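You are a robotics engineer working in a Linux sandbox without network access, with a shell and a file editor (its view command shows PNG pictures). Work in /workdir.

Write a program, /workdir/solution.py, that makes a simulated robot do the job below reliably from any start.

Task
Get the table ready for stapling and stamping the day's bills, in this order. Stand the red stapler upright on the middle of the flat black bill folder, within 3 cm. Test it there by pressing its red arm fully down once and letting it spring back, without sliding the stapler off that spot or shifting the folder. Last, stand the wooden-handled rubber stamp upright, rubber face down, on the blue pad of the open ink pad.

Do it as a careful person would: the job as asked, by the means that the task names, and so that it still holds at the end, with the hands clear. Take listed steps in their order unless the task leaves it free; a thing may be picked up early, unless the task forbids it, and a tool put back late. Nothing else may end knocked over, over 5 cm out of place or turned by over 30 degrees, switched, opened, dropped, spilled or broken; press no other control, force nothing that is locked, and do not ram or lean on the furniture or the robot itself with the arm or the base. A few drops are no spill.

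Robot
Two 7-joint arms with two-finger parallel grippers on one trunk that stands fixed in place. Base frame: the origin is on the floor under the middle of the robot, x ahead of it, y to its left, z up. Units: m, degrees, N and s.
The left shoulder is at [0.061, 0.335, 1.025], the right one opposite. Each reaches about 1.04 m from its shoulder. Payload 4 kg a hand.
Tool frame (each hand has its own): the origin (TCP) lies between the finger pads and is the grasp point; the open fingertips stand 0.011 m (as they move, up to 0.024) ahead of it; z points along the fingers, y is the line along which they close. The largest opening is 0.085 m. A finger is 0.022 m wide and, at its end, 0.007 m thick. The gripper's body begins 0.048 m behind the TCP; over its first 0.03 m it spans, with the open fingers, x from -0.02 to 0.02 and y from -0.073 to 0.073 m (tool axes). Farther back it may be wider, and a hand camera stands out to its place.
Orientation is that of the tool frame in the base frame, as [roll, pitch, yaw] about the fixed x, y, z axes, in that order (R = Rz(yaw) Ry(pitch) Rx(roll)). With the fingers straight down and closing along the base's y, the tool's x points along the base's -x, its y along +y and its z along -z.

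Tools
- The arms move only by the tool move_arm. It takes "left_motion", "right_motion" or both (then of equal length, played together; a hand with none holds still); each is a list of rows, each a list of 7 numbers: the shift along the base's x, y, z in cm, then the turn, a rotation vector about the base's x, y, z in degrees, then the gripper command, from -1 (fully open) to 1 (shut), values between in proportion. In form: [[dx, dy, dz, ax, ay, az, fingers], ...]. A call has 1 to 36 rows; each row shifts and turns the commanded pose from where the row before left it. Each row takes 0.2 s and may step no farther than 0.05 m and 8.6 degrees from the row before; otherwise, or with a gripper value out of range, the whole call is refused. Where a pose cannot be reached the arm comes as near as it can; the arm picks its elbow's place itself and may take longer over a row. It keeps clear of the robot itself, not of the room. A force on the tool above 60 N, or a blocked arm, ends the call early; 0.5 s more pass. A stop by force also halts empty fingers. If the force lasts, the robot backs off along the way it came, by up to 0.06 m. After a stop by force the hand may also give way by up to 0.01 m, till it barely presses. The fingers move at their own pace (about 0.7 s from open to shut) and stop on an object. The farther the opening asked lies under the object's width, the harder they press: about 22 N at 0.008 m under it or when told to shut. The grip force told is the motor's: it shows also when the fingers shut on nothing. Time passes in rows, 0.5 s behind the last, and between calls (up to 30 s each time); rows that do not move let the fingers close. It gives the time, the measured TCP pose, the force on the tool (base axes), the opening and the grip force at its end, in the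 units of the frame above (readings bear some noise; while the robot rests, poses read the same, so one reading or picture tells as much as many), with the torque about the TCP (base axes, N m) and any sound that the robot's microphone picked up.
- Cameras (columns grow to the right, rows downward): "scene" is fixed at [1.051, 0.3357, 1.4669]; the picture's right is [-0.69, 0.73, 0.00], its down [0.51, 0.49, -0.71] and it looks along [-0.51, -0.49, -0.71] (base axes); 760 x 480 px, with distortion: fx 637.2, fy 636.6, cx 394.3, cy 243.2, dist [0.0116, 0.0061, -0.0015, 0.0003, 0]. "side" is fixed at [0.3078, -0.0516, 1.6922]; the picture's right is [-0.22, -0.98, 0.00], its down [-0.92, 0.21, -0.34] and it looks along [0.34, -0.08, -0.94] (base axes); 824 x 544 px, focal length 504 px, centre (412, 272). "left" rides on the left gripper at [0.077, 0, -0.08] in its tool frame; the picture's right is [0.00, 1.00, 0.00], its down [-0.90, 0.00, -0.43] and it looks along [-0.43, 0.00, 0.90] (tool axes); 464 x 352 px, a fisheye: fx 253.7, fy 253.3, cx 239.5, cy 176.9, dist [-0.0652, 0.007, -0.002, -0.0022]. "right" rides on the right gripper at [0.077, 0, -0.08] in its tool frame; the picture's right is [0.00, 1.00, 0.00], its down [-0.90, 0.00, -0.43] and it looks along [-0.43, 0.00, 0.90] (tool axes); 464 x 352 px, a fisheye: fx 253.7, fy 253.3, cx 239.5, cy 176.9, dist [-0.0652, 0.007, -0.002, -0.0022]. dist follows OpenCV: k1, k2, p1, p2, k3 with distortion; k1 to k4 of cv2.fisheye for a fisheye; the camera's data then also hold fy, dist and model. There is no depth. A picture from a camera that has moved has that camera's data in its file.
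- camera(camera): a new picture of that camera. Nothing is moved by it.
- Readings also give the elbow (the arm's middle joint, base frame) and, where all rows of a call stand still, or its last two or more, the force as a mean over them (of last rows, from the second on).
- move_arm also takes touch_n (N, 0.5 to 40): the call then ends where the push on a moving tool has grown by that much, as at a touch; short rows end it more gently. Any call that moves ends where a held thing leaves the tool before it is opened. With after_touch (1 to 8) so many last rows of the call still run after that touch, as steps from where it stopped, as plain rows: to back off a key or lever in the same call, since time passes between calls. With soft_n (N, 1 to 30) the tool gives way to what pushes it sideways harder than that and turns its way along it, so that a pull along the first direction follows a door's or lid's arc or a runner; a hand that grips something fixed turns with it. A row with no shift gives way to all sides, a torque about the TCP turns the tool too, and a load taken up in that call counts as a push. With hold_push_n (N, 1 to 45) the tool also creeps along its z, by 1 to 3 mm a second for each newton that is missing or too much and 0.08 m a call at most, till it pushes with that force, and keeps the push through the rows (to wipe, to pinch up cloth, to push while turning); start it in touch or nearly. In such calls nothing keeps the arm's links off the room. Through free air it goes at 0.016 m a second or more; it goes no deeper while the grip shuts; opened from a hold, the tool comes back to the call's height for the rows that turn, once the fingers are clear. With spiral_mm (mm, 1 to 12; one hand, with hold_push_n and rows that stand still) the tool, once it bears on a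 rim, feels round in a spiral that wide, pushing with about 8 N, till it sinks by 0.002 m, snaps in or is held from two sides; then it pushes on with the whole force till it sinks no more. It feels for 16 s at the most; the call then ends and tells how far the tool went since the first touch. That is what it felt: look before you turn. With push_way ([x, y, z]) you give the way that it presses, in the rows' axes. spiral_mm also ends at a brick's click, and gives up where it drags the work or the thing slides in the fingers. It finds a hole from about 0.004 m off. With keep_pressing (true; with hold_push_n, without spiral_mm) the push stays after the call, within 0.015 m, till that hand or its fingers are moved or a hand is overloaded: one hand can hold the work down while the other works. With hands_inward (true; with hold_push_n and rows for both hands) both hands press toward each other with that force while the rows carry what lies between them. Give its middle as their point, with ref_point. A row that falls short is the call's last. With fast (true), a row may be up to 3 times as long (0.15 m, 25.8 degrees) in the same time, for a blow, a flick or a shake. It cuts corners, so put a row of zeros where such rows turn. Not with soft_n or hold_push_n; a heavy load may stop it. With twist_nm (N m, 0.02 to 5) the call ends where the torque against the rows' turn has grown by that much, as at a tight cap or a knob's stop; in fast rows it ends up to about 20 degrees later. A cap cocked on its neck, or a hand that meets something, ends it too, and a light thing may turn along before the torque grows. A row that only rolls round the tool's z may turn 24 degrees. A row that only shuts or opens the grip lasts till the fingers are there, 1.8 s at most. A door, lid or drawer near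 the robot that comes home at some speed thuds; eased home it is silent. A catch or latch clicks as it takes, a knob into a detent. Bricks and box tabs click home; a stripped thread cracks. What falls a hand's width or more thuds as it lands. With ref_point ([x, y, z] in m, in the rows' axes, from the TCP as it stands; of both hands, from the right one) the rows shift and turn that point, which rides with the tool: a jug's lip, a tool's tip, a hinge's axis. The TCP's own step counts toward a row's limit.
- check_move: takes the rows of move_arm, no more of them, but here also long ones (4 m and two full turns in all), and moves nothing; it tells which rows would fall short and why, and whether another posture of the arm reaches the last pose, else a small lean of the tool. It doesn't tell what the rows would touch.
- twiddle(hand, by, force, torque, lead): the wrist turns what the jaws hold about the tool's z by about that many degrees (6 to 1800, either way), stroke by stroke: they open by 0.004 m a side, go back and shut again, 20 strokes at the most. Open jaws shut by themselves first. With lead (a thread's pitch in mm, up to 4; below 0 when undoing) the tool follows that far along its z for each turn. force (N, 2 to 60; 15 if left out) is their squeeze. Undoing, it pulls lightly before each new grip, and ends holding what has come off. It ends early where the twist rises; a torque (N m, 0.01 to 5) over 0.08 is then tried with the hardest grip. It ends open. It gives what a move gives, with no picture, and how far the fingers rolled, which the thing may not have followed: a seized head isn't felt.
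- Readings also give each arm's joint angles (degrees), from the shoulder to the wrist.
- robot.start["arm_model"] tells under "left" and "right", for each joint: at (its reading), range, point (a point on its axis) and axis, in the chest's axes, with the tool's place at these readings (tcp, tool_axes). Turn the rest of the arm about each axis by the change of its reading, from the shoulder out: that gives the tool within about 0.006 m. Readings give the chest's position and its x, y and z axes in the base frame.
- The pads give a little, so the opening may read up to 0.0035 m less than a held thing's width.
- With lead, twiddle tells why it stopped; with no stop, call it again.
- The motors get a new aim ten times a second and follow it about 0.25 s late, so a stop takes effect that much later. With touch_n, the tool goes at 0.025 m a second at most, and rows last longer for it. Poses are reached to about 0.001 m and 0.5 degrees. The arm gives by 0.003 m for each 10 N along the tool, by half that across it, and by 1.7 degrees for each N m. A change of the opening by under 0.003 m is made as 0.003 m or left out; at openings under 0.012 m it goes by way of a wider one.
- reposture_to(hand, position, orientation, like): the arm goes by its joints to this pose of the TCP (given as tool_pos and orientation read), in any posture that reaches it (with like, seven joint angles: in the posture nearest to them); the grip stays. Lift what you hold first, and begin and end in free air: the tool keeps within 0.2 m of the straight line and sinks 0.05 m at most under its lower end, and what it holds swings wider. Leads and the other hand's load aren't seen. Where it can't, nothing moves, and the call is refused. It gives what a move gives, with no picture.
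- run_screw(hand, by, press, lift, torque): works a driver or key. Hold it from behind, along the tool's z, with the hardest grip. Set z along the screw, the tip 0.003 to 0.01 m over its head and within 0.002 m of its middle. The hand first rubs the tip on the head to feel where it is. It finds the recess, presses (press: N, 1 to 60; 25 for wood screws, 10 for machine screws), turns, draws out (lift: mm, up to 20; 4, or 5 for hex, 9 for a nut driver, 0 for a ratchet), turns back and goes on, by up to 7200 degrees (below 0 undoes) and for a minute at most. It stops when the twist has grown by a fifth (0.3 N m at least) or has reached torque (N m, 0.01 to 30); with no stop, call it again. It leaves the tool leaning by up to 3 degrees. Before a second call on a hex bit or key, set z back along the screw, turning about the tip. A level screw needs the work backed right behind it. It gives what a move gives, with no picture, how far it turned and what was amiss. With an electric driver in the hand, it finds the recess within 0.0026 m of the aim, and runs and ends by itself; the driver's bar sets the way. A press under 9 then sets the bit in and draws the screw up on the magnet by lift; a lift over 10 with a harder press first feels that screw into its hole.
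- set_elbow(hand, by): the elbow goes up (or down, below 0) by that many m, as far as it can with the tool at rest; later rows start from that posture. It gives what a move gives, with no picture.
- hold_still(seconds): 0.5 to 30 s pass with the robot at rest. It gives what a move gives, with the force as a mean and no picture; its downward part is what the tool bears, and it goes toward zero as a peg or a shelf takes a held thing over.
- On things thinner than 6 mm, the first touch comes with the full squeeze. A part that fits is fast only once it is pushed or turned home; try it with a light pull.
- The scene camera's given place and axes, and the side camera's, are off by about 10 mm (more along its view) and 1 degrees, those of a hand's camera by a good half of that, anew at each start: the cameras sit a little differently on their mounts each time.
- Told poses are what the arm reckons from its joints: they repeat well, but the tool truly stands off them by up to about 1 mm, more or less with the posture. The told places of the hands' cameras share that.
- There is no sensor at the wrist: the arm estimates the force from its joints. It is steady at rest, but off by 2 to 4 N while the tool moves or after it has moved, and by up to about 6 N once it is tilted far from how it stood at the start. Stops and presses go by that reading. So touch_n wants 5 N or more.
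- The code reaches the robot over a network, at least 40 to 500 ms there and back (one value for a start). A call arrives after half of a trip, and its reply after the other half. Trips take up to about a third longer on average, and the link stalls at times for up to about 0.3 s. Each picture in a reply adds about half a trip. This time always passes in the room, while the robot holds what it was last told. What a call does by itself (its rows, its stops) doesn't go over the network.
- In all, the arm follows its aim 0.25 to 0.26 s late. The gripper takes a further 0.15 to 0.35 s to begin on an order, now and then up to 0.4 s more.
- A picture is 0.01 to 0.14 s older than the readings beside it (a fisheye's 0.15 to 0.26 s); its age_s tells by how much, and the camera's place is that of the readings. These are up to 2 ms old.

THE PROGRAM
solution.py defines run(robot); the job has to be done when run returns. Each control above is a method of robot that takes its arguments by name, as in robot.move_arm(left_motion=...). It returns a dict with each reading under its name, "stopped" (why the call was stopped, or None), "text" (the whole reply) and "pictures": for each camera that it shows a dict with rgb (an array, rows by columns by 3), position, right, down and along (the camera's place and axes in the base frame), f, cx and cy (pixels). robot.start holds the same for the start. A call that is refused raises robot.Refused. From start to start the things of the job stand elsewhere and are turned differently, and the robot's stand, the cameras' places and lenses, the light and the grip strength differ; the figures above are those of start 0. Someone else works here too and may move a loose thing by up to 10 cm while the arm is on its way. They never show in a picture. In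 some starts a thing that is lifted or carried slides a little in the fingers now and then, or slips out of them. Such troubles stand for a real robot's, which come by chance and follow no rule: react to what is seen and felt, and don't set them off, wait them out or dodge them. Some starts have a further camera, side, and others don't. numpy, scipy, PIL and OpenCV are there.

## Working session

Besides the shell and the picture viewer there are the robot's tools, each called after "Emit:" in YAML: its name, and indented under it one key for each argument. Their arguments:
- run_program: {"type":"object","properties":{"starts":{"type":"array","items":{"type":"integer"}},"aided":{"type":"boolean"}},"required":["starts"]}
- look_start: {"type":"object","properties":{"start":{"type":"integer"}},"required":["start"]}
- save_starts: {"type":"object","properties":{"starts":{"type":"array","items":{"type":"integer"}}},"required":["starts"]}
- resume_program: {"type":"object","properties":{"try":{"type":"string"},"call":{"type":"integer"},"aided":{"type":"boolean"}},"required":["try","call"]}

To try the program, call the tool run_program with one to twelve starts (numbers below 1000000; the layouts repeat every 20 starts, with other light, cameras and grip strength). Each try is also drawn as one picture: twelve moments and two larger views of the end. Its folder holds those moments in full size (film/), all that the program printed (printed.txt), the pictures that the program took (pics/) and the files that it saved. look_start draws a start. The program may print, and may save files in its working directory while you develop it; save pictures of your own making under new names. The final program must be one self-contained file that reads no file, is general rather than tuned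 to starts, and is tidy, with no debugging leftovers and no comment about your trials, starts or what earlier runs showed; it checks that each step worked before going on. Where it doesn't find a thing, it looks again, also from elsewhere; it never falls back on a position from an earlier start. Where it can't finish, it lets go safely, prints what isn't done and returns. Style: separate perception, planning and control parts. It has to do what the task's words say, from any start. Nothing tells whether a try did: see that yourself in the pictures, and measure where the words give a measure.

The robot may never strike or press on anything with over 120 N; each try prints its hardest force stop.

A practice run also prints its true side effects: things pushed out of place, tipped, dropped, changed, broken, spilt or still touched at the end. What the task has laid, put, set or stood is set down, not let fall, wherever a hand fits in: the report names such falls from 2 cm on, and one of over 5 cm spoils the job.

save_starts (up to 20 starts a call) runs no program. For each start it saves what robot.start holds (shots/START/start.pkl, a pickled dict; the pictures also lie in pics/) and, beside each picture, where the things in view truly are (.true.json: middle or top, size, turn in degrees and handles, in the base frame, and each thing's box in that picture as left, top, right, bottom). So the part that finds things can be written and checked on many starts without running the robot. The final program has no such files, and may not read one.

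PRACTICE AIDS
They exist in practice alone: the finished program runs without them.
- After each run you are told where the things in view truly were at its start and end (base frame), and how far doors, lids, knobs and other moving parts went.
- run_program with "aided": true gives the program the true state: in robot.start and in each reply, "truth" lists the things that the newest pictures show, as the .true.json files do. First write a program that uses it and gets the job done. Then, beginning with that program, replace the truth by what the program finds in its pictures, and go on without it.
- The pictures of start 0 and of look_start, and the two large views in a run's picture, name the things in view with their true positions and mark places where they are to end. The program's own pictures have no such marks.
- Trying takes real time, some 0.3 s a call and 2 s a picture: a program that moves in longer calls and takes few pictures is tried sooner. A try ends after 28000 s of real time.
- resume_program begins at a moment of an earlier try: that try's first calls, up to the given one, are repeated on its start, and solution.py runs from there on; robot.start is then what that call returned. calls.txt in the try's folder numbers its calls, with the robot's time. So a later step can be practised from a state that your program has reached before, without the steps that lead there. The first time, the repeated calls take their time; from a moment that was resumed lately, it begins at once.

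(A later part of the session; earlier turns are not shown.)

```bash
cd /workdir && cat src/d_planning.py
```

```text
# =============================================================================
# Planning
# =============================================================================

OPEN = 0.085
APPROACH_OPENING = 0.064
SNUG_OPENING = 0.048        # for a thing that stands close beside another
HOVER = 0.095               # the hand looks and waits this far back along its fingers
CARRY_HEIGHTS = {STAPLER: 0.06, STAMP: 0.047}       # of a carried thing's underside over the table
SAGGED_HEIGHT = 0.032       # it may slide down to about here in the fingers
FINGERS_DOWN = np.diag([-1.0, 1.0, -1.0, 1.0])
CAMERA_IN_TOOL = np.array([0.077, 0.0, -0.08])
TABLE = Box.spanning((0.15, 1.3), (-0.8, 0.8), (0, TABLE_HEIGHT))
MAST = Box.spanning((-0.1, -0.02), (-0.03, 0.03), (0, 1.8))


def backed(pose, distance=HOVER):
    return pose @ shift(z=-distance)


def raised(pose, height):
    return shift(z=max(0.0, height - pose[2, 3])) @ pose


def likeness(pose, headings):
    """By how many degrees a pose falls short of a quarter turn from each of some headings."""
    return sum(max(0.0, 90 - abs(wrap(heading(pose) - other))) for other in headings)


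def cheapest_first(options):
    """The choices among (cost, choice) pairs that have a finite cost."""
    return [choice for cost, choice in sorted(options, key=lambda option: option[0]) if np.isfinite(cost)]


def leaning(azimuth, lean, flipped=False):
    """Tool orientation whose fingers point down and, by `lean`, toward `azimuth`; the jaws close level."""
    return turn("z", azimuth) @ turn("y", -lean) @ FINGERS_DOWN @ turn("z", 180 * flipped)


def between(start, end, share, long_way=False):
    """The pose part way from one to another, turning about the vertical the short or the long way."""
    quaternion = Rotation.from_matrix(end[:3, :3] @ start[:3, :3].T).as_quat()
    twist = wrap(np.degrees(2 * np.arctan2(quaternion[2], quaternion[3])))
    twist -= 360 * np.sign(twist) * long_way
    rest = rotvec_between(start, turn("z", -twist) @ end)
    pose = turn("z", share * twist) @ spin(share * rest) @ start
    pose[:3, 3] = start[:3, 3] + share * (end[:3, 3] - start[:3, 3])
    return pose


def path_through(keys, stride=0.025, turning=6.0):
    """One pose for each row of a move through key poses, easing in and out at each."""
    path = []
    for start, end in zip(keys, keys[1:]):
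        length = max(np.linalg.norm(end[:3, 3] - start[:3, 3]) / stride, swing(start, end) / turning)
        if length > 1e-3:
            speeds = np.ones(int(np.ceil(length)) + 1)
            speeds[[0, -1]] = 0.5
            path += [between(start, end, share) for share in np.cumsum(speeds) / speeds.sum()]
    return path or keys[-1:]


def finger_balls(opening):
    """Rows of (x, y, z, radius) in the tool frame that cover the fingers."""
    half, tip = opening / 2, fingertip_reach(opening)
    pads = [(x, side * (half + 0.004), z, 0.007)
            for side, x, z in product((1, -1), (-0.006, 0.006), (tip - 0.006, tip - 0.02))]
    links = [ball for side in (1, -1) for ball in ((0, side * (half + 0.014), -0.025, 0.018),
                                                   (0, side * (0.034 + half / 2), -0.06, 0.024))]
    return np.array(pads + links)


BODY_BALLS = np.array([
    (0, 0, -0.070, 0.026), (0, 0, -0.105, 0.045), (0, 0, -0.15, 0.05), (0, 0, -0.2, 0.052), (0, 0, -0.25, 0.052),
    (0, 0, -0.31, 0.06), (0.08, 0, -0.092, 0.028), (-0.045, 0, -0.1, 0.032),
    (0.055, 0.025, -0.175, 0.038), (0.055, -0.025, -0.175, 0.038)])


def hand_balls(opening):
    return np.vstack([finger_balls(opening), BODY_BALLS])


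def load_balls(kind, held):
    """Small balls over the faces of a held thing, in the tool frame; `held` is its pose there."""
    points = []
    for box in kind.bulk:
        ticks = [np.linspace(-half, half, int(half / 0.009) + 2) for half in box.half]
        points.append(apply(held @ box.pose, np.array(list(product(*ticks)))))
    points = np.concatenate(points)
    return np.c_[points, np.full(len(points), 0.002)]


def clearance(poses, balls, boxes):
    """For each tool pose, the least gap between its balls and the boxes."""
    poses = np.asarray(poses)
    centres = np.einsum("...ij,bj->...bi", poses[..., :3, :3], balls[:, :3]) + poses[..., None, :3, 3]
    gaps = [(box.distance(centres) - balls[:, 3]).min(axis=-1) for box in boxes]
    return np.min(gaps + [np.ones(poses.shape[:-2])], axis=0)


class Arm:
    """The kinematics of one arm, to rehearse paths before they are played."""

    def __init__(self, start, side):
        model = start["arm_model"][side]
        chest = shift(*start["chest position"])
        chest[:3, :3] = np.transpose(start["chest axes"])
        tool = shift(*model["tcp"])
        tool[:3, :3] = Rotation.from_matrix(np.transpose(model["tool_axes"])).as_matrix()
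        self.side, self.tool = side, chest @ tool
        self.at = np.radians(model["at"])
        self.limits = np.radians(np.array(model["range"]) + [5, -5])
        self.points = apply(chest, model["point"])
        self.axes = unit(np.array(model["axis"]) @ chest[:3, :3].T)
        shoulder, elbow, wrist = self.points[[1, 3, 5]]
        self.shoulder, self.hand_length = shoulder, np.linalg.norm(self.tool[:3, 3] - wrist)
        self.reach = np.linalg.norm(elbow - shoulder) + np.linalg.norm(wrist - elbow)

    def slack(self, poses):
        """How much farther the arm could stretch at these tool poses."""
        wrist = poses[..., :3, 3] - self.hand_length * poses[..., :3, 2]
        return self.reach - np.linalg.norm(wrist - self.shoulder, axis=-1)

    def drawn_in(self, pose, distance):
        """A pose shifted level toward the shoulder."""
        return shift(*distance * unit(self.shoulder - pose[:3, 3])[:2]) @ pose

    def forward(self, joints):
        """The tool's pose, and each joint's place and axis."""
        moved, points, axes = np.eye(4), [], []
        for point, axis, angle in zip(self.points, self.axes, joints - self.at):
            points.append(apply(moved, point))
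            axes.append(moved[:3, :3] @ axis)
            step = spin(axis * angle)
            step[:3, 3] = point - step[:3, :3] @ point
            moved = moved @ step
        return moved @ self.tool, np.array(points), np.array(axes)

    def follow(self, joints, path):
        """Follow a path with the least joint motion, as the robot does.

        Gives the last joint angles and points along the arm at each pose, or None if it can't.
        """
        limbs = []
        tool, points, axes = self.forward(joints)
        for pose in path:
            before = joints
            for gain in (0.5, 1.0, 1.0):
                error = np.r_[pose[:3, 3] - tool[:3, 3], cv2.Rodrigues(pose[:3, :3] @ tool[:3, :3].T)[0].ravel()]
                jacobian = np.vstack([np.cross(axes, tool[:3, 3] - points).T, axes.T])
                joints = joints + gain * jacobian.T @ np.linalg.solve(jacobian @ jacobian.T + 1e-5 * np.eye(6), error)
                tool, points, axes = self.forward(joints)
            low, high = np.minimum(self.limits[:, 0], before), np.maximum(self.limits[:, 1], before)
            strained = (joints < low) | (joints > high) | (np.abs(joints - before) > 0.35)
            if strained.any() or np.linalg.norm(pose[:3, 3] - tool[:3, 3]) > 0.002:
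                return None
            shoulder, elbow, wrist = points[[1, 3, 5]]
            limbs.append(np.vstack([np.linspace(shoulder, elbow, 5)[2:], np.linspace(elbow, wrist, 5)[1:]]))
        return joints, np.array(limbs)


@dataclass
class State:
    """A hand's tool pose and joint angles."""
    arm: Arm
    pose: np.ndarray
    joints: np.ndarray


@dataclass
class Move:
    path: list
    end: State

    @property
    def climbs(self):
        """Whether the path arches over something."""
        heights = [pose[2, 3] for pose in self.path]
        return max(heights) > max(heights[0], heights[-1]) + 0.01


@dataclass
class Delivery:
    """A carry to just over the pose in which a held thing is to be set down."""
    carry: Move
    goal: np.ndarray
    cost: float


@dataclass
class Grip:
    """A way to take a thing: the tool's pose in the thing's frame."""
    reach: np.ndarray       # as the open jaws come in
    hold: np.ndarray        # once the jaws have squared the thing
    opening: float
    cost: float


def stapler_grips(opening, offsets):
    """Across the red shell, at some offsets from the centre of weight.  Askew grips are for the edge of reach."""
    grips = []
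    for offset, lean, flipped in product(offsets, range(-40, 41, 10), (False, True)):
        at_shell = shift(x=offset - 0.003, z=0.044 + 0.12 * offset)
        square = leaning(0, lean, flipped) @ shift(z=0.003)
        for skew, roll in product((0, -10, 10), (0, -5, 5, -10, 10, -20, 20)):
            cost = 0.012 * abs(lean) + 0.08 * abs(skew) + 0.12 * abs(roll) + 2000 * offset ** 2
            grips.append(Grip(at_shell @ turn("z", skew) @ turn("x", roll) @ square, at_shell @ square, opening, cost))
    return grips


def stamp_grips(opening):
    """On the round knob, from any side.  A fallen stamp is taken with the fingertips, to keep them off the table."""
    grips = []
    slants = [(lean, 0.0) for lean in range(0, 51, 10)] + list(product(range(40, 81, 10), (0.015, 0.02)))
    for azimuth, (lean, back), flipped in product(range(0, 360, 15), slants, (False, True)):
        if lean or not flipped:
            pose = backed(shift(*KNOB_MIDDLE) @ leaning(azimuth, lean, flipped), back)
            block_hidden = flipped and lean > 10        # the camera then looks down the stamp's axis
            grips.append(Grip(pose, pose, opening, 0.015 * lean + (back / 0.015) ** 3 + 0.2 * block_hidden))
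    return grips


def awkward_grips():
    """On a fallen stamp's knob, also askew and from the block's side, where the hand can only lay it down again."""
    grips = []
    for rest, lean, roll, skew, back, flipped in product(
            STAMP.fallen, range(-40, 41, 10), (0, -10, 10, -20, 20), (0, -15, 15), (0.015, 0.02), (False, True)):
        from_above = turn("z", bearing(rest[:3, 2]) + skew) @ turn("x", roll) @ leaning(0, lean, flipped)
        pose = backed(np.linalg.inv(rest) @ shift(*apply(rest, KNOB_MIDDLE)) @ from_above, back)
        cost = 0.01 * abs(lean) + 0.03 * abs(roll) + 0.03 * abs(skew) + (back / 0.015) ** 3
        grips.append(Grip(pose, pose, SNUG_OPENING, cost))
    return grips


GRIP_SETS = {STAPLER: [stapler_grips(APPROACH_OPENING, [0.0]), stapler_grips(SNUG_OPENING, np.arange(-2, 3) * 0.015)],
             STAMP: [stamp_grips(APPROACH_OPENING), stamp_grips(SNUG_OPENING), awkward_grips()]}


def rolling_arc(stapler):
    """Offsets for a fingertip that draws the base plate's upper edge round its lower one, and then leaves it."""
    outward, angles = unit(-stapler[:3, 2] * [1, 1, 0]), np.radians(np.arange(0, 69, 4))[:, None]
    arc = ((STAPLER_WIDTH * np.sin(angles) + STAPLER_PLATE * (1 - np.cos(angles))) * outward
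           + (STAPLER_WIDTH * (np.cos(angles) - 1) + STAPLER_PLATE * np.sin(angles)) * UP)
    return np.vstack([arc, arc[-1] + np.arange(1, 8)[:, None] * (0.003 * outward + 0.001 * UP)])


class Planner:
    """Chooses hands, grips and paths that keep clear of everything the scene knows."""

    def __init__(self, scene):
        self.scene = scene

    def obstacles(self, without=()):
        things = [Box(box.pose, box.half + [0.004, 0.004, 0], box.rounding) for box in self.scene.boxes(without)]
        return things + [MAST, TABLE]

    def rehearse(self, state, path, balls, margin, without=()):
        """The move along a path, if it keeps the margin (or all the room it begins with) everywhere."""
        boxes = self.obstacles(without)
        gaps = clearance([state.pose] + path, balls, boxes)
        if gaps.min() < min(margin, gaps[0] - 0.001) or state.arm.slack(np.array(path)).min() < 0.004:
            return None
        followed = state.arm.follow(state.joints, path)
        if followed is None:
            return None
        joints, limbs = followed
        gaps = np.min([box.distance(limbs).min(axis=1) for box in boxes], axis=0)
        return Move(path, State(state.arm, path[-1], joints)) if gaps.min() > min(0.07, gaps[0] - 0.001) else None

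    def straight(self, state, end, opening, without=()):
        """A short straight move toward or away from a thing."""
        return self.rehearse(state, path_through([state.pose, end], 0.015), hand_balls(opening), 0.002, without)

    def travel(self, state, end, ways=(False, True), lowest=0.0):
        """A move of the empty hand through free air; `ways` tells whether it may turn the long way round."""
        start, balls = state.pose, hand_balls(OPEN)
        margin = min(0.025, float(clearance(end, balls, self.obstacles())) - 0.001)
        if margin < 0.005 or state.arm.slack(end) < 0.008:
            return None
        heights = [height for height in (0, TABLE_HEIGHT + 0.22, SAFE_HEIGHT) if height >= lowest]
        for height, inward, long_way in product(heights, (0, 0.12), ways):
            middle = raised(state.arm.drawn_in(between(start, end, 0.5, long_way), inward), height)
            routes = [[start, middle, end]] if inward or long_way or height else [[start, end]]
            if height > min(start[2, 3], end[2, 3]) + 0.02:
                top = raised(state.arm.drawn_in(start, inward), height)
                upright = [[start, top, middle, raised(end, height), end], [start, top, middle, end]]
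                routes = upright[:1] if lowest else routes + upright
            for keys in routes:
                move = self.rehearse(state, path_through(keys, 0.035, 7.0), balls, margin)
                if move:
                    return move
        return None

    def first_travel(self, state, poses, lowest=0.0):
        """The move to the first of some poses that the hand can get to, with a short turn if that can be."""
        balls, boxes = hand_balls(OPEN), self.obstacles()
        poses = [pose for pose in poses if state.arm.slack(pose) > 0.015 and clearance(pose, balls, boxes) > 0.02]
        tries = [(pose, long_way) for batch in (poses[:6], poses[6:24]) for long_way in (False, True) for pose in batch]
        return next(filter(None, (self.travel(state, pose, (long_way,), lowest) for pose, long_way in tries)), None)

    def park(self, state):
        """A move up, back and out to the side, where the hand is out of the other one's way."""
        x, y, _ = state.arm.shoulder
        poses = [shift(x + ahead, y + np.sign(y) * aside, SAFE_HEIGHT) @ leaning(azimuth, 0)
                 for ahead, aside in ((0.35, 0.15), (0.45, 0.1), (0.35, 0.03)) for azimuth in range(0, 360, 60)]
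        poses[:6] = sorted(poses[:6], key=lambda pose: swing(state.pose, pose))
        return self.first_travel(state, poses)

    def overview(self, state, point, unlike=()):
        """A move high over the table, to where the hand's camera sees a point and all around it."""
        options = []
        for azimuth, lean, flipped in product(range(0, 360, 20), (0, 10, 20, 30), (False, True)):
            pose = shift(*point) @ leaning(azimuth, lean, flipped)
            if lean or not flipped:
                pose = backed(pose, (SAFE_HEIGHT - point[2]) / np.cos(np.radians(lean)))
                options.append((2 * lean + 0.3 * swing(state.pose, pose) + 2 * likeness(pose, unlike), pose))
        return self.first_travel(state, cheapest_first(options), lowest=SAFE_HEIGHT)

    def viewpoint(self, state, point, distance, unlike=()):
        """A move to where the hand's camera sees a point, turned well away from the given headings."""
        tall = self.scene.boxes(without=JOB_KINDS)
        around = point + 0.05 * np.array([(1, 1, 0), (1, -1, 0), (-1, 1, 0), (-1, -1, 0)])
        options = []
        for azimuth, lean, flipped, nearer in product(range(0, 360, 20), range(0, 41, 10), (False, True), (0, 0.05)):
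            pose = backed(shift(*point) @ leaning(azimuth, lean, flipped), distance - nearer)
            eye = apply(pose, CAMERA_IN_TOOL)
            if (lean or not flipped) and not any(box.hides(eye, around).any() for box in tall):
                cost = 2 * lean + 0.3 * swing(state.pose, pose) + 2 * likeness(pose, unlike) + 400 * nearer
                options.append((cost, pose))
        return self.first_travel(state, cheapest_first(options))

    def goals(self, kind, base):
        """Poses in which a thing stands on the middle of its base, each with a cost."""
        pose = self.scene.things[base].pose
        if kind is STAPLER:
            return [(pose @ shift(z=FOLDER_THICKNESS) @ turn("z", yaw), 0.003 * abs(wrap(yaw - 90, 180)))
                    for yaw in range(0, 360, 15)]
        return [(pose @ shift(z=PAD_HEIGHT) @ turn("z", yaw + off), 0.06 * abs(off))
                for yaw in (0, 180) for off in (0, -5, 5, -10, 10)]

    def over_table(self, points, margin=0.0):
        """Whether points lie amid the places where things have stood, and so surely over the table."""
        hull = cv2.convexHull(self.scene.footprints()[:, :2].astype(np.float32))
        return np.array([cv2.pointPolygonTest(hull, (float(x), float(y)), True) >= margin for x, y, *_ in points])

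    def spare_spots(self, kind, near):
        """Lists of free poses on the table, with costs, to put a thing down and take it anew: upright, else lying."""
        boxes, balls = self.scene.boxes(without=(kind,)), load_balls(kind, np.eye(4))
        grid = np.array([(near[0] + dx, near[1] + dy, TABLE_HEIGHT)
                         for dx, dy in product(np.arange(-0.3, 0.31, 0.025), repeat=2)])
        spots = np.reshape([shift(*spot) @ turn("z", yaw) for spot in grid[self.over_table(grid)]
                            for yaw in range(0, 360, 30)], (-1, 4, 4))

        def ranked(rest, added_costs=0.0):
            poses, underside = spots @ rest, balls[apply(rest, balls[:, :3])[:, 2] < 0.006]
            gaps = clearance(poses, underside, boxes)
            costs = 3 * np.linalg.norm(spots[:, :3, 3] - near, axis=1) + 20 * np.maximum(0.04 - gaps, 0) + added_costs
            middle = 0.6 * kind.bulk[0].corners()
            return [(poses[index], costs[index]) for index in np.argsort(costs)
                    if gaps[index] > 0.01 and self.over_table(apply(poses[index], middle)).all()][:120]

        def lying(rest):
            """A stamp is best laid with its knob toward the robot and with room for a hand that slants over it."""
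            next_grip = shift(*apply(rest, KNOB_MIDDLE)) @ leaning(bearing(-rest[:3, 2]), 40)
            room = clearance(spots @ next_grip, BODY_BALLS, boxes)
            return ranked(rest, 30 * np.maximum(0.05 - room, 0) + 0.5 * (spots @ rest)[:, 0, 2])

        yield ranked(np.eye(4))
        if kind is STAMP:
            yield [spot for rest in kind.fallen for spot in lying(rest)]

    def lift(self, state, kind, held):
        """The lift of a thing just taken, which rights a fallen one if it can; `held` is its pose in the tool frame."""
        start, up, balls = state.pose, (state.pose @ held)[:3, 2], hand_balls(KNOB_WIDTH)
        top = raised(shift(z=0.015) @ start, TABLE_HEIGHT + CARRY_HEIGHTS[kind] + np.linalg.inv(held)[2, 3])
        fallen = up[2] < 0.9
        path = path_through([start, shift(z=0.05) @ start if fallen else top], 0.01)
        rise = self.rehearse(state, path, balls, 0.002, (kind,))
        if rise is None or not fallen:
            return rise
        balls = np.vstack([balls, load_balls(kind, held)])
        for spot in (top, state.arm.drawn_in(top, 0.08)):
            ends = [turned_about(tipped_to(spot, up, UP), turn("z", yaw), spot[:3, 3]) for yaw in range(-175, 176, 35)]
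            costs = [self._strain(state.arm, end, kind) + 0.005 * swing(start, end) for end in ends]
            for end in cheapest_first(zip(costs, ends)):
                for via in ([], [tipped_to(pose, pose[:3, 2], -UP) for pose in (spot, end)]):
                    path = path_through([rise.end.pose, *via, end], 0.01, 5.0)
                    move = self.rehearse(rise.end, path, balls, 0.004, (kind,))
                    if move:
                        return Move(rise.path + move.path, move.end)
        return rise

    def _carry_routes(self, start, end):
        """Key poses of the ways to carry a thing: straight, round, round with the thing turned slim, and over."""
        sideways = unit(np.cross(UP, end[:3, 3] - start[:3, 3]))

        def via(share, aside=0.0, yaw=0.0, long_way=False):
            pose = shift(*aside * sideways) @ between(start, end, share, long_way)
            return turned_about(pose, turn("z", yaw), pose[:3, 3])

        detours = [[via(share, aside)] for aside in (-0.03, 0.03, -0.06, 0.06, -0.1, 0.1, -0.15, 0.15)
                   for share in (0.5, 0.25, 0.75)]
        detours += [[via(0.15, aside / 2, yaw), via(0.65, aside, yaw)]
                    for yaw in (-45, 45, -80, 80, -110, 110) for aside in (0, -0.03, 0.03, -0.06, 0.06, -0.09, 0.09)]
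        detours += [[via(0.5, long_way=True)]]
        yield [start, end]
        for keys in detours:
            if self.over_table([key[:3, 3] for key in keys], margin=0.02).all():
                yield [start, *keys, end]
        for long_way, rise in product((False, True), (0.03, 0.07, 0.125)):
            yield [start, *(shift(z=rise) @ key for key in (start, via(0.5, long_way=long_way), end)), end]

    def carry(self, state, kind, held, goal):
        """A move of a held thing to just over its goal, low over the table if it can be."""
        underside = Thing(kind, goal).corners()[:, 2].min()
        end = shift(z=TABLE_HEIGHT + CARRY_HEIGHTS[kind] - underside) @ goal @ np.linalg.inv(held)
        sagged = np.linalg.inv(state.pose) @ shift(z=SAGGED_HEIGHT - CARRY_HEIGHTS[kind]) @ state.pose @ held
        balls = np.vstack([hand_balls(KNOB_WIDTH), load_balls(kind, held), load_balls(kind, sagged)])
        margin = min(0.012, float(clearance(end, balls, self.obstacles(without=(kind,)))) - 0.001)
        turns = ([state.pose, between(state.pose, end, 0.5, long_way), end] for long_way in (False, True))
        if margin < 0.003 or not any(state.arm.follow(state.joints, path_through(keys)) for keys in turns):
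            return None
        moves = (self.rehearse(state, path_through(keys, 0.018, 5.0), balls, margin, without=(kind,))
                 for keys in self._carry_routes(state.pose, end))
        return next(filter(None, moves), None)

    def put_down(self, state, kind, held, goal):
        """The carry to a goal, if the hand can then also set the thing down and back away."""
        place = goal @ np.linalg.inv(held)
        carry = self.carry(state, kind, held, goal)
        lower = carry and self.straight(carry.end, place, APPROACH_OPENING, without=(kind,))
        leave = lower and self.straight(lower.end, backed(place), APPROACH_OPENING, without=(kind,))
        return carry if leave else None

    def _strain(self, arm, poses, kind, opening=APPROACH_OPENING):
        """A cost for working at tool poses near the end of reach or close to things; infinite where it can't."""
        boxes = self.obstacles(without=(kind, FOLDER, PAD))[:-1]
        slack = np.minimum(arm.slack(poses), arm.slack(poses @ shift(z=-HOVER)))
        gaps = np.minimum(clearance(poses, hand_balls(opening), boxes),
                          clearance(poses @ shift(z=-HOVER), hand_balls(OPEN), boxes) - 0.005)
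        cost = 25 * np.maximum(0.055 - slack, 0) + 30 * np.maximum(0.04 - gaps, 0)
        return np.where((slack > 0.012) & (gaps > 0.004) & (poses[..., 2, 2] < -0.1), cost, np.inf)

    def _goal_costs(self, arm, start, kind, held, goals):
        """The cost of bringing a thing, held at the tool pose `start`, to each of some (pose, cost) goals."""
        places = np.reshape([goal for goal, _ in goals], (-1, 4, 4)) @ np.linalg.inv(held)
        return self._strain(arm, places, kind) + 0.005 * swing(start, places) + [cost for _, cost in goals]

    def delivery(self, state, kind, held, goals):
        """The delivery of a thing in the hand to the best of some goals that it can be brought to."""
        costs = self._goal_costs(state.arm, state.pose, kind, held, goals)
        for index in np.argsort(costs)[:min(24, np.isfinite(costs).sum())]:
            carry = self.put_down(state, kind, held, goals[index][0])
            if carry:
                return Delivery(carry, goals[index][0], costs[index] + 3.0 * carry.climbs)
        return None

    def transfer(self, states, kind, grips, goals):
        """The best of some grips, and the move to hover over it, from which a thing can be brought to one of the goals.

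        `states` lists the hands, the preferred one first.
        """
        thing, opening = self.scene.things[kind], grips[0].opening
        picks = thing.pose @ np.array([grip.reach for grip in grips])
        fits = (clearance(picks, BODY_BALLS, thing.boxes()) > -0.001) & (picks[:, 2, 2] < -0.55)
        for width, margin in ((opening, 0.002), (KNOB_WIDTH, 0.001)):
            fits[fits] = clearance(picks[fits], hand_balls(width), self.obstacles(without=(kind,))) > margin
        options = []
        for rank, state in enumerate(states):
            costs = self._strain(state.arm, picks, kind, opening) + 0.002 * swing(state.pose, picks) + 0.6 * rank
            for number in np.flatnonzero(fits & np.isfinite(costs)):
                grip, pick, cost = grips[number], picks[number], costs[number] + grips[number].cost
                at_best = cost + self._goal_costs(state.arm, pick, kind, np.linalg.inv(grip.hold), goals).min()
                options.append((at_best, (at_best, cost, state, grip, pick)))
        rehearsed = []
        for at_best, cost, state, grip, pick in cheapest_first(options)[:40]:
            if len(rehearsed) == 8 or any(total < at_best + 0.5 for total, _ in rehearsed):
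                break
            held = np.linalg.inv(grip.hold)
            approach = self.travel(state, backed(pick))
            descend = approach and self.straight(approach.end, pick, opening, without=(kind,))
            lift = descend and self.lift(descend.end, kind, held)
            delivery = lift and self.delivery(lift.end, kind, held, goals)
            if delivery:
                rehearsed.append((cost + delivery.cost, (grip, approach)))
        return cheapest_first(rehearsed)[0] if rehearsed else (None, None)

    def _poke(self, state, options, motion):
        """The move to hover over the best of some (cost, pose) options from which shut fingers can make a motion."""
        options = [(cost + self._strain(state.arm, pose, STAPLER) + 0.005 * swing(state.pose, pose), pose)
                   for cost, pose in options]
        for pose in cheapest_first(options)[:20]:
            approach = self.travel(state, backed(pose))
            path = path_through([backed(pose), pose], 0.015) + [shift(*offset) @ pose for offset in motion]
            if approach and self.rehearse(approach.end, path, hand_balls(0.0), 0.002, without=(STAPLER,)):
                return approach, pose
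        return None, None

    def press(self, state):
        """The move to hover over the stapler's nose, and the tool pose at which shut fingers touch it."""
        stapler = self.scene.things[STAPLER].pose
        spot, options = apply(stapler, STAPLER_PRESS_SPOT), []
        for lean, azimuth, flipped in product((0, 10, 20, 30), range(0, 360, 45), (False, True)):
            pose = backed(shift(*spot) @ leaning(heading(stapler) + azimuth, lean, flipped), fingertip_reach(0))
            options.append((0.05 * lean + 0.3 * (azimuth % 90 > 0), shift(z=0.011 * np.sin(np.radians(lean))) @ pose))
        return self._poke(state, options, [(0, 0, -0.018)])

    def roll_up(self, state):
        """For a stapler on its side: the move to hover, and the tool pose that touches its base plate's upper edge."""
        stapler = self.scene.things[STAPLER].pose
        spot = apply(stapler, (0, np.sign(stapler[2, 1]) * STAPLER_WIDTH / 2, STAPLER_PLATE - 0.003))
        options = []
        for lean, azimuth, roll in product((0, 10, 20, 30), (0, 180), (90, -90)):
            tip = shift(*spot) @ leaning(heading(stapler) + azimuth, lean) @ turn("z", roll)
            options.append((0.05 * lean, shift(z=0.007 * np.sin(np.radians(lean))) @ backed(tip, fingertip_reach(0))))
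        return self._poke(state, options, rolling_arc(stapler))
```

```bash
cd /workdir && cat src/f_job.py src/e_control.py
```

```text
# =============================================================================
# The job
# =============================================================================

OVERVIEW_POINTS = ((0.6, 0.0), (0.65, -0.08), (0.45, -0.05), (0.8, 0.0), (0.6, 0.2), (0.55, -0.2))


class Job:
    """Runs the steps in order, checks each, and takes a step up again after a setback."""

    def __init__(self, robot):
        self.robot = robot
        self.scene = Scene()
        self.planner = Planner(self.scene)
        self.hands = [Hand(robot, side) for side in ("left", "right")]      # the working hand comes first
        self.parked = set()
        self.load = None            # the kind in the working hand, with its pose in the tool frame
        self.disturbed = set()      # kinds that may have tipped over
        self.set_by_hand = set()    # kinds that were set down, not dropped, when last let go

    @property
    def hand(self):
        return self.hands[0]

    # ---- moving about ----

    def go(self, move, purpose):
        if move is None:
            raise Setback(f"there is no clear way {purpose}")
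        self.hand.follow(move.path)

    def work_with(self, side):
        """Make a hand the working one and move the other out of its way."""
        self.hands.sort(key=lambda hand: hand.side != side)
        idle = self.hands[1]
        if idle.side not in self.parked and not self.park(idle):
            raise Setback(f"the {idle.side} hand can't get out of the way")
        self.parked = {idle.side}

    def park(self, hand):
        """Move a hand up and aside, with its elbow raised if need be.  Gives whether there was a way."""
        move = self.planner.park(hand.state)
        if move is None:
            hand.raise_elbow()
            move = self.planner.park(hand.state)
        if move is not None:
            hand.follow(move.path)
        return move is not None

    # ---- looking ----

    def look(self):
        view = self.hand.view(self.scene.mounts[self.hand.side])
        return self.scene.update(view, self.hand.side, tipped=self.disturbed)

    def study(self, kind, sides=1):
        """Look at a thing from above, from one side or from two, and search the table if it isn't there."""
        headings, misses = [], 0
        while misses < 4 and len(headings) < 7:
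            if kind not in self.scene.things or misses == 2:
                self.search_table([kind])
            distance = 0.18 if headings and not misses and kind is not FOLDER else 0.24
            move = self.planner.viewpoint(self.hand.state, self.scene.things[kind].pose[:3, 3], distance, headings[-2:])
            self.go(move, f"to look at the {kind.name}")
            headings.append(heading(self.hand.pose))
            if not self.look()[kind]:
                misses += 1
            elif sides == 1 or self.scene.seen_from_two_sides(self.scene.things[kind], self.hand.side):
                return
        raise Setback(f"the {kind.name} is not clearly seen")

    def search_table(self, kinds, views=()):
        """Find things anew, with the fixed cameras and with the working hand high over the table."""
        views, headings = [*views, *self.fixed_views()], []
        for x, y in OVERVIEW_POINTS:
            move = self.planner.overview(self.hand.state, np.array([x, y, TABLE_HEIGHT]), headings[-1:])
            if move is None:
                continue
            self.hand.follow(move.path)
            headings.append(heading(self.hand.pose))
            views.append(self.hand.view(self.scene.mounts[self.hand.side]))
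            if len(headings) > 1:
                self.scene.survey(views, kinds, tipped=bool(self.disturbed))
                kinds = [kind for kind in kinds if kind not in self.scene.things]
                if not any(kind in JOB_KINDS for kind in kinds):
                    return
        raise Setback("the " + " and the ".join(kind.name for kind in kinds if kind in JOB_KINDS) + " can't be found")

    def fixed_views(self):
        names = [name for name in self.robot.start["pictures"] if name not in self.scene.mounts]
        return [View(self.robot.camera(camera=name)["pictures"][name]) for name in names]

    def survey_table(self):
        """Lift both hands above everything and find all things."""
        for hand in self.hands:
            top = raised(hand.pose, SAFE_HEIGHT)
            hand.follow(path_through([hand.pose, hand.arm.drawn_in(top, 1.5 * max(0.0, 0.03 - hand.arm.slack(top)))]))
        views = [hand.view(self.scene.mounts[hand.side]) for hand in self.hands]
        self.work_with(self.hand.side)
        self.search_table((TREE, DISPENSER) + JOB_KINDS, views)

    # ---- picking and placing ----

    def plan_transfer(self, kind, base):
        """A grip that brings the thing onto its base, or else to a spot from where it can be taken anew."""
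        states = [hand.state for hand in self.hands]
        for goals in chain([self.planner.goals(kind, base)], self.waypoints(kind, base)):
            for grips in GRIP_SETS[kind]:
                grip, approach = self.planner.transfer(states, kind, grips, goals)
                if grip is not None:
                    return grip, approach
        raise Setback(f"no hand can reach the {kind.name}")

    def waypoints(self, kind, base):
        place = (self.scene.things[kind].pose[:3, 3] + self.scene.things[base].pose[:3, 3]) / 2
        return self.planner.spare_spots(kind, place - [0.1, 0, 0])

    def hover(self, approach, kind):
        """Make a move toward a thing and look at it.  Gives whether it is still where it was."""
        planned = self.scene.things[kind].pose
        self.go(approach, f"to the {kind.name}")
        gone = self.look()[kind] is False
        found = self.scene.things[kind].pose
        return not gone and apart(planned, found) < 0.012 and swing(planned, found) < 8

    def point_at_stapler(self, plan):
        """Hover over the stapler with shut fingers, as `plan` has it.  Gives the tool pose at which they touch it."""
        if plan(self.hand.state)[0] is None and plan(self.hands[1].state)[0] is not None:
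            self.work_with(self.hands[1].side)
            self.study(STAPLER, sides=2)
        planned = self.scene.things[STAPLER].pose
        approach, touch = plan(self.hand.state)
        if not self.hover(approach, STAPLER):
            raise Setback("the stapler is not where it was seen")
        self.hand.set_opening(0.0)
        return self.scene.things[STAPLER].pose @ np.linalg.inv(planned) @ touch

    def roll_stapler_up(self):
        """Roll a stapler that lies on its side back onto its base."""
        self.study(STAPLER, sides=2)
        if self.scene.things[STAPLER].lying:
            touch = self.point_at_stapler(self.planner.roll_up)
            self.hand.draw_along(touch, rolling_arc(self.scene.things[STAPLER].pose))
            self.hand.set_opening(OPEN)
            self.study(STAPLER)
        if self.scene.things[STAPLER].lying:
            raise Setback("the stapler still lies on its side")

    def hover_over(self, kind, base):
        """Bring the best hand over a thing, following it if it gets moved.  Gives the grip."""
        studied = set()
        for _ in range(7):
            if kind is STAPLER and self.scene.things[kind].lying:
                self.roll_stapler_up()
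            grip, approach = self.plan_transfer(kind, base)
            side = approach.end.arm.side
            self.work_with(side)
            if side not in studied:
                studied.add(side)
                self.study(base)
            elif self.scene.seen_from_two_sides(self.scene.things[kind], side) and self.hover(approach, kind):
                return grip
            self.study(kind, sides=2)
        raise Setback(f"the {kind.name} does not stay where it was seen")

    def pick_up(self, kind, base):
        grip = self.hover_over(kind, base)
        hand, thing = self.hand, self.scene.things[kind]
        target = thing.pose @ grip.reach
        hand.set_opening(grip.opening)
        hand.follow(path_through([hand.pose, backed(target)]))
        self.disturbed.add(kind)
        if hand.feel_toward(target, 0.005):
            raise Setback(f"the fingers met something on the way to the {kind.name}")
        if not is_in_place(hand.view(self.scene.mounts[hand.side]), thing):
            raise Setback(f"the {kind.name} is not between the fingers")
        hand.set_opening(0.0)
        if not hand.holds(kind):
            raise Setback(f"the grip on the {kind.name} is {1000 * hand.opening:.0f} mm wide")
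        self.load = kind, np.linalg.inv(grip.hold)
        self.set_by_hand.discard(kind)
        self.go(self.planner.lift(hand.state, *self.load), f"to lift the {kind.name}")

    def check_load(self):
        """See how the held thing sits in the fingers now.  Gives what the picture tells of the other things."""
        (kind, held), hand = self.load, self.hand
        if not hand.holds(kind):
            raise Setback(f"the {kind.name} slipped out of the fingers")
        view = hand.view(self.scene.mounts[hand.side])
        thing = self.scene.things[kind] = self.scene.find_in_hand(view, kind, hand.pose @ held)
        self.load = kind, np.linalg.inv(hand.pose) @ thing.pose
        return self.scene.update(view, hand.side, held=kind)

    def bring_to(self, kind, base):
        """Carry the held thing over its base, following the base if it gets moved, and set it down."""
        self.check_load()
        for _ in range(5):
            delivery = self.planner.delivery(self.hand.state, *self.load, self.planner.goals(kind, base))
            if delivery is None:
                return self.set_aside(self.waypoints(kind, base))
            on_base = np.linalg.inv(self.scene.things[base].pose) @ delivery.goal
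            self.hand.follow(delivery.carry.path)
            if self.check_load()[base] is False:
                raise Setback(f"the {base.name} is not under the {kind.name}")
            goal, thing = self.scene.things[base].pose @ on_base, self.scene.things[kind]
            if apart(thing.pose, goal) < 0.008 and swing(thing.pose, goal) < 6:
                return self.set_down(goal)
        raise Setback(f"the {kind.name} does not stay over the {base.name}")

    def set_down(self, goal):
        (kind, held), hand = self.load, self.hand
        place = goal @ np.linalg.inv(held)
        hand.follow(path_through([hand.pose, raised(place, hand.pose[2, 3])], 0.006, 2.0))
        hand.lower_onto(place)
        self.scene.things[kind], self.load = Thing(kind, goal), None
        self.set_by_hand.add(kind)
        hand.let_go()

    def set_aside(self, spot_lists):
        for spots in spot_lists:
            delivery = self.planner.delivery(self.hand.state, *self.load, spots)
            if delivery is not None:
                self.hand.follow(delivery.carry.path)
                self.check_load()
                return self.set_down(delivery.goal)
        raise Setback("there is no clear way to put the thing aside")

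    def recover(self):
        """After a setback: put down what is held, open the hand and lift it clear."""
        hand = self.hand
        self.attempt(hand.raise_elbow)
        if self.load is not None and hand.holds(self.load[0]):
            self.attempt(lambda: self.set_aside(self.planner.spare_spots(self.load[0], hand.pose[:3, 3])))
        if self.load is not None:
            hand.lower_to_rest()
            (kind, held), self.load = self.load, None
            pose = hand.pose @ held
            level = self.scene.level_under(kind, pose[:3, 3])
            self.scene.things[kind] = Thing(kind, shift(*pose[:2, 3], level) @ turn("z", heading(pose)))
        if hand.pose[2, 3] < TABLE_HEIGHT + 0.12:
            hand.let_go()
        hand.set_opening(OPEN)

    # ---- the steps ----

    def stands_on(self, kind, base):
        """Whether the thing was last seen upright and well placed on its base."""
        thing, under = self.scene.things[kind], self.scene.things[base]
        if not thing.upright:
            return False
        if kind is STAPLER:
            return apart(thing.pose, under.pose) < 0.018
        foot = apply(np.linalg.inv(under.pose), thing.boxes()[0].corners())
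        return bool((np.abs(foot[:, :2]) < [0.048, 0.029]).all())

    def confirm(self, kind, base):
        """Look whether the thing stands on its base, and from a second side if it seems not to."""
        verdicts = self.look()
        for wanted in (base, kind):
            if not verdicts[wanted]:
                self.study(wanted)
        if not self.stands_on(kind, base):
            self.study(kind, sides=2)
        return self.stands_on(kind, base)

    def stand(self, kind, base):
        """Pick a thing up and stand it on its base, unless it has been set there already."""
        missing = [wanted for wanted in (kind, base) if wanted not in self.scene.things]
        if missing:
            self.work_with(self.hand.side)
            self.search_table(missing)
        if kind in self.set_by_hand and self.confirm(kind, base):
            return
        if kind in self.disturbed:
            self.look()
            self.study(kind, sides=2)
        self.pick_up(kind, base)
        self.bring_to(kind, base)
        if not self.confirm(kind, base):
            raise Setback(f"the {kind.name} does not stand well on the {base.name} yet")

    def place_stapler(self):
        self.stand(STAPLER, FOLDER)

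    def test_stapler(self):
        self.stand(STAPLER, FOLDER)
        touch = self.point_at_stapler(self.planner.press)
        if not self.stands_on(STAPLER, FOLDER):
            raise Setback("the stapler has left the middle of the folder")
        share = self.hand.press_stapler(self.scene.things[STAPLER].pose, touch)
        self.hand.set_opening(OPEN)
        if not 0.75 < share < 1.45:
            self.study(STAPLER, sides=2)
            raise Setback(f"the fingers went down by {share:.0%} of the stapler's stroke")

    def place_stamp(self):
        self.stand(STAMP, PAD)

    def withdraw(self):
        if not self.park(self.hand):
            self.hand.follow(path_through([self.hand.pose, shift(z=0.05) @ self.hand.pose]))

    def persist(self, step, tries=7):
        """Try a step until it works, backing off safely after each failure."""
        for _ in range(tries):
            if self.attempt(step):
                return True
            self.attempt(self.recover)
        return False

    @staticmethod
    def attempt(step):
        try:
            step()
            return True
        except (Setback, ArithmeticError, LookupError, ValueError, cv2.error) as setback:
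            print(f"Setback: {setback}.")
            return False

    def run(self):
        steps = [("finding the things", self.survey_table),
                 ("standing the stapler on the folder", self.place_stapler),
                 ("testing the stapler", self.test_stapler),
                 ("checking the stapler's place after the test", self.place_stapler),
                 ("standing the stamp on the ink pad", self.place_stamp),
                 ("checking that the stapler still stands in its place", self.place_stapler)]
        while steps and self.persist(steps[0][1]):
            steps.pop(0)
        self.persist(self.withdraw, tries=2)
        print("Not done: " + "; ".join(name for name, _ in steps) + "." if steps else "The job is done.")


def run(robot):
    Job(robot).run()
# =============================================================================
# Control
# =============================================================================

GRIP_WIDTHS = {STAPLER: 0.035, STAMP: 0.031}
SIDEWAYS_YIELD = 0.0002     # metres that a pressing hand gives way for each newton


class Setback(Exception):
    """A step did not work; the job may take it up again."""


class Hand:
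    """Plays moves on one arm and reads its senses."""

    def __init__(self, robot, side):
        self.robot, self.side = robot, side
        self.arm = Arm(robot.start, side)
        self.reading = robot.start
        self.asked_opening = OPEN

    @property
    def pose(self):
        pose = shift(*self.reading[f"{self.side}_tool_pos"])
        pose[:3, :3] = Rotation.from_euler("xyz", self.reading[f"{self.side}_orientation"], degrees=True).as_matrix()
        return pose

    @property
    def state(self):
        return State(self.arm, self.pose, np.radians(self.reading[f"{self.side}_joint angles"]))

    @property
    def opening(self):
        return self.reading[f"{self.side}_width"]

    @property
    def force(self):
        return np.array(self.reading.get(f"{self.side}_mean force", self.reading[f"{self.side}_contact_force"]))

    def holds(self, kind):
        return abs(self.opening - GRIP_WIDTHS[kind]) < 0.0065

    def _call(self, control, **arguments):
        try:
            self.reading = control(**arguments)
        except self.robot.Refused as refusal:
            raise Setback(f"a move was refused: {refusal}") from refusal

    def _play(self, steps, **options):
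        """Play rows of shifts and turns (radians).  Gives the reason if the robot stopped early."""
        fingers = 1 - 2 * self.asked_opening / OPEN
        rows = [[*map(float, 100 * step[:3]), *map(float, np.degrees(step[3:])), fingers] for step in np.asarray(steps)]
        for first in range(0, len(rows), 36):
            self._call(self.robot.move_arm, **{f"{self.side}_motion": rows[first:first + 36]}, **options)
            if self.reading["stopped"]:
                return self.reading["stopped"]
        return None

    def _steps(self, path):
        poses = [self.pose, *path]
        return [np.r_[end[:3, 3] - start[:3, 3], rotvec_between(start, end)] for start, end in zip(poses, poses[1:])]

    def follow(self, path):
        """Go along a path and check that the hand got to its end."""
        stopped = self._play(self._steps(path) + [np.zeros(6)])
        if stopped or np.linalg.norm(self.pose[:3, 3] - path[-1][:3, 3]) > 0.012:
            raise Setback(f"the {self.side} hand did not finish a move: {stopped or 'it fell short'}")

    def feel_toward(self, end, stride, force=6.0):
        """Go straight toward a pose until something is touched.  Gives whether something was."""
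        last_touch = None
        while self._play(self._steps(path_through([self.pose, end], stride)), touch_n=force):
            if "left the tool" in self.reading["stopped"]:
                raise Setback("the thing slipped out of the fingers")
            # The force reading is noisy in motion, so a touch counts when it repeats at the same place.
            if last_touch is not None and np.linalg.norm(self.pose[:3, 3] - last_touch) < 0.002:
                return True
            last_touch, stride = self.pose[:3, 3], 0.0015
        return False

    def nudge(self, offset):
        """Shift the commanded pose a little, then rest so that the force reads steady."""
        return self._play([np.r_[offset, 0, 0, 0]] + [np.zeros(6)] * 2)

    def raise_elbow(self):
        """Swing the elbow up, away from the table and the trunk, while the tool rests."""
        self._call(self.robot.set_elbow, hand=self.side, by=0.3)

    def set_opening(self, opening):
        if opening != self.asked_opening:
            self.asked_opening = opening
            self._play([np.zeros(6)])

    def view(self, mount):
        picture = self.robot.camera(camera=self.side)["pictures"][self.side]
        return View(picture, mount, self.pose, self.opening)

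    def lower_onto(self, place):
        """Lower the held thing until it stands: at about the tool pose `place`, or sooner if it has slid down."""
        if not (self.feel_toward(shift(z=0.012) @ place, 0.004, force=7.0)
                or self.feel_toward(shift(z=-0.022) @ place, 0.002, force=5.0)):
            raise Setback("the thing met nothing to stand on")

    def lower_to_rest(self):
        """Lower whatever is still in the fingers until it stands on what lies below."""
        if self.opening > 0.01:
            self.feel_toward(shift(z=TABLE_HEIGHT + 0.03 - self.pose[2, 3]) @ self.pose, 0.003)

    def let_go(self):
        if self.asked_opening < SNUG_OPENING:
            self.set_opening(APPROACH_OPENING)
        self.follow(path_through([self.pose, backed(self.pose)], 0.015))
        self.set_opening(OPEN)

    def press_stapler(self, stapler, touch):
        """Push the stapler's arm down till it bottoms out, then let it up.

        `touch` is the tool pose at which the fingers should meet the arm.  The hand follows the arm's
        arc and yields sideways, so that nothing slides.  Gives the share of the stroke that was made.
        """
        lever = STAPLER_PRESS_SPOT - STAPLER_HINGE
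        arc = stapler[:3, :3] @ (apply(turn("y", STAPLER_STROKE), lever) - lever)
        stroke, stride = -arc[2], 0.003
        if self.feel_toward(shift(z=0.004) @ touch, 0.01):
            raise Setback("the fingers met something above the stapler")
        self.nudge(np.zeros(3))
        idle_force, ordered, push = self.force, np.zeros(3), np.zeros(3)
        depths = [touch[2, 3] - self.pose[2, 3]] * 3
        while depths[-1] < stroke + 0.008 and push[2] < 53 and len(depths) < 40:
            give = np.clip(SIDEWAYS_YIELD * push[:2], -0.0015, 0.0015)
            sideways = (depths[-1] - depths[-2]) * arc[:2] / stroke + give
            step = np.r_[sideways * (depths[-1] > -0.002), -stride]
            stopped = self.nudge(step)
            ordered, push = ordered + step, self.force - idle_force
            depths.append(touch[2, 3] - self.pose[2, 3])
            if stopped or (depths[-1] > 0.6 * stroke and depths[-1] - depths[-3] < 0.25 * stride):
                break
        self._play([np.r_[-ordered / 10, 0, 0, 0]] * 10)
        self.follow(path_through([self.pose, backed(touch)], 0.015))
        return depths[-1] / stroke

    def draw_along(self, touch, offsets):
        """Bear lightly on a thing near the tool pose `touch`, and draw the fingertips along some offsets."""
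        if not self.feel_toward(shift(z=-0.008) @ touch, 0.004) or self.pose[2, 3] > touch[2, 3] + 0.008:
            raise Setback("the fingertips did not meet the thing where it was seen")
        start = shift(z=-0.003) @ self.pose
        self.follow([shift(*offset) @ start for offset in offsets])
        self.follow(path_through([self.pose, backed(self.pose)], 0.015))
```

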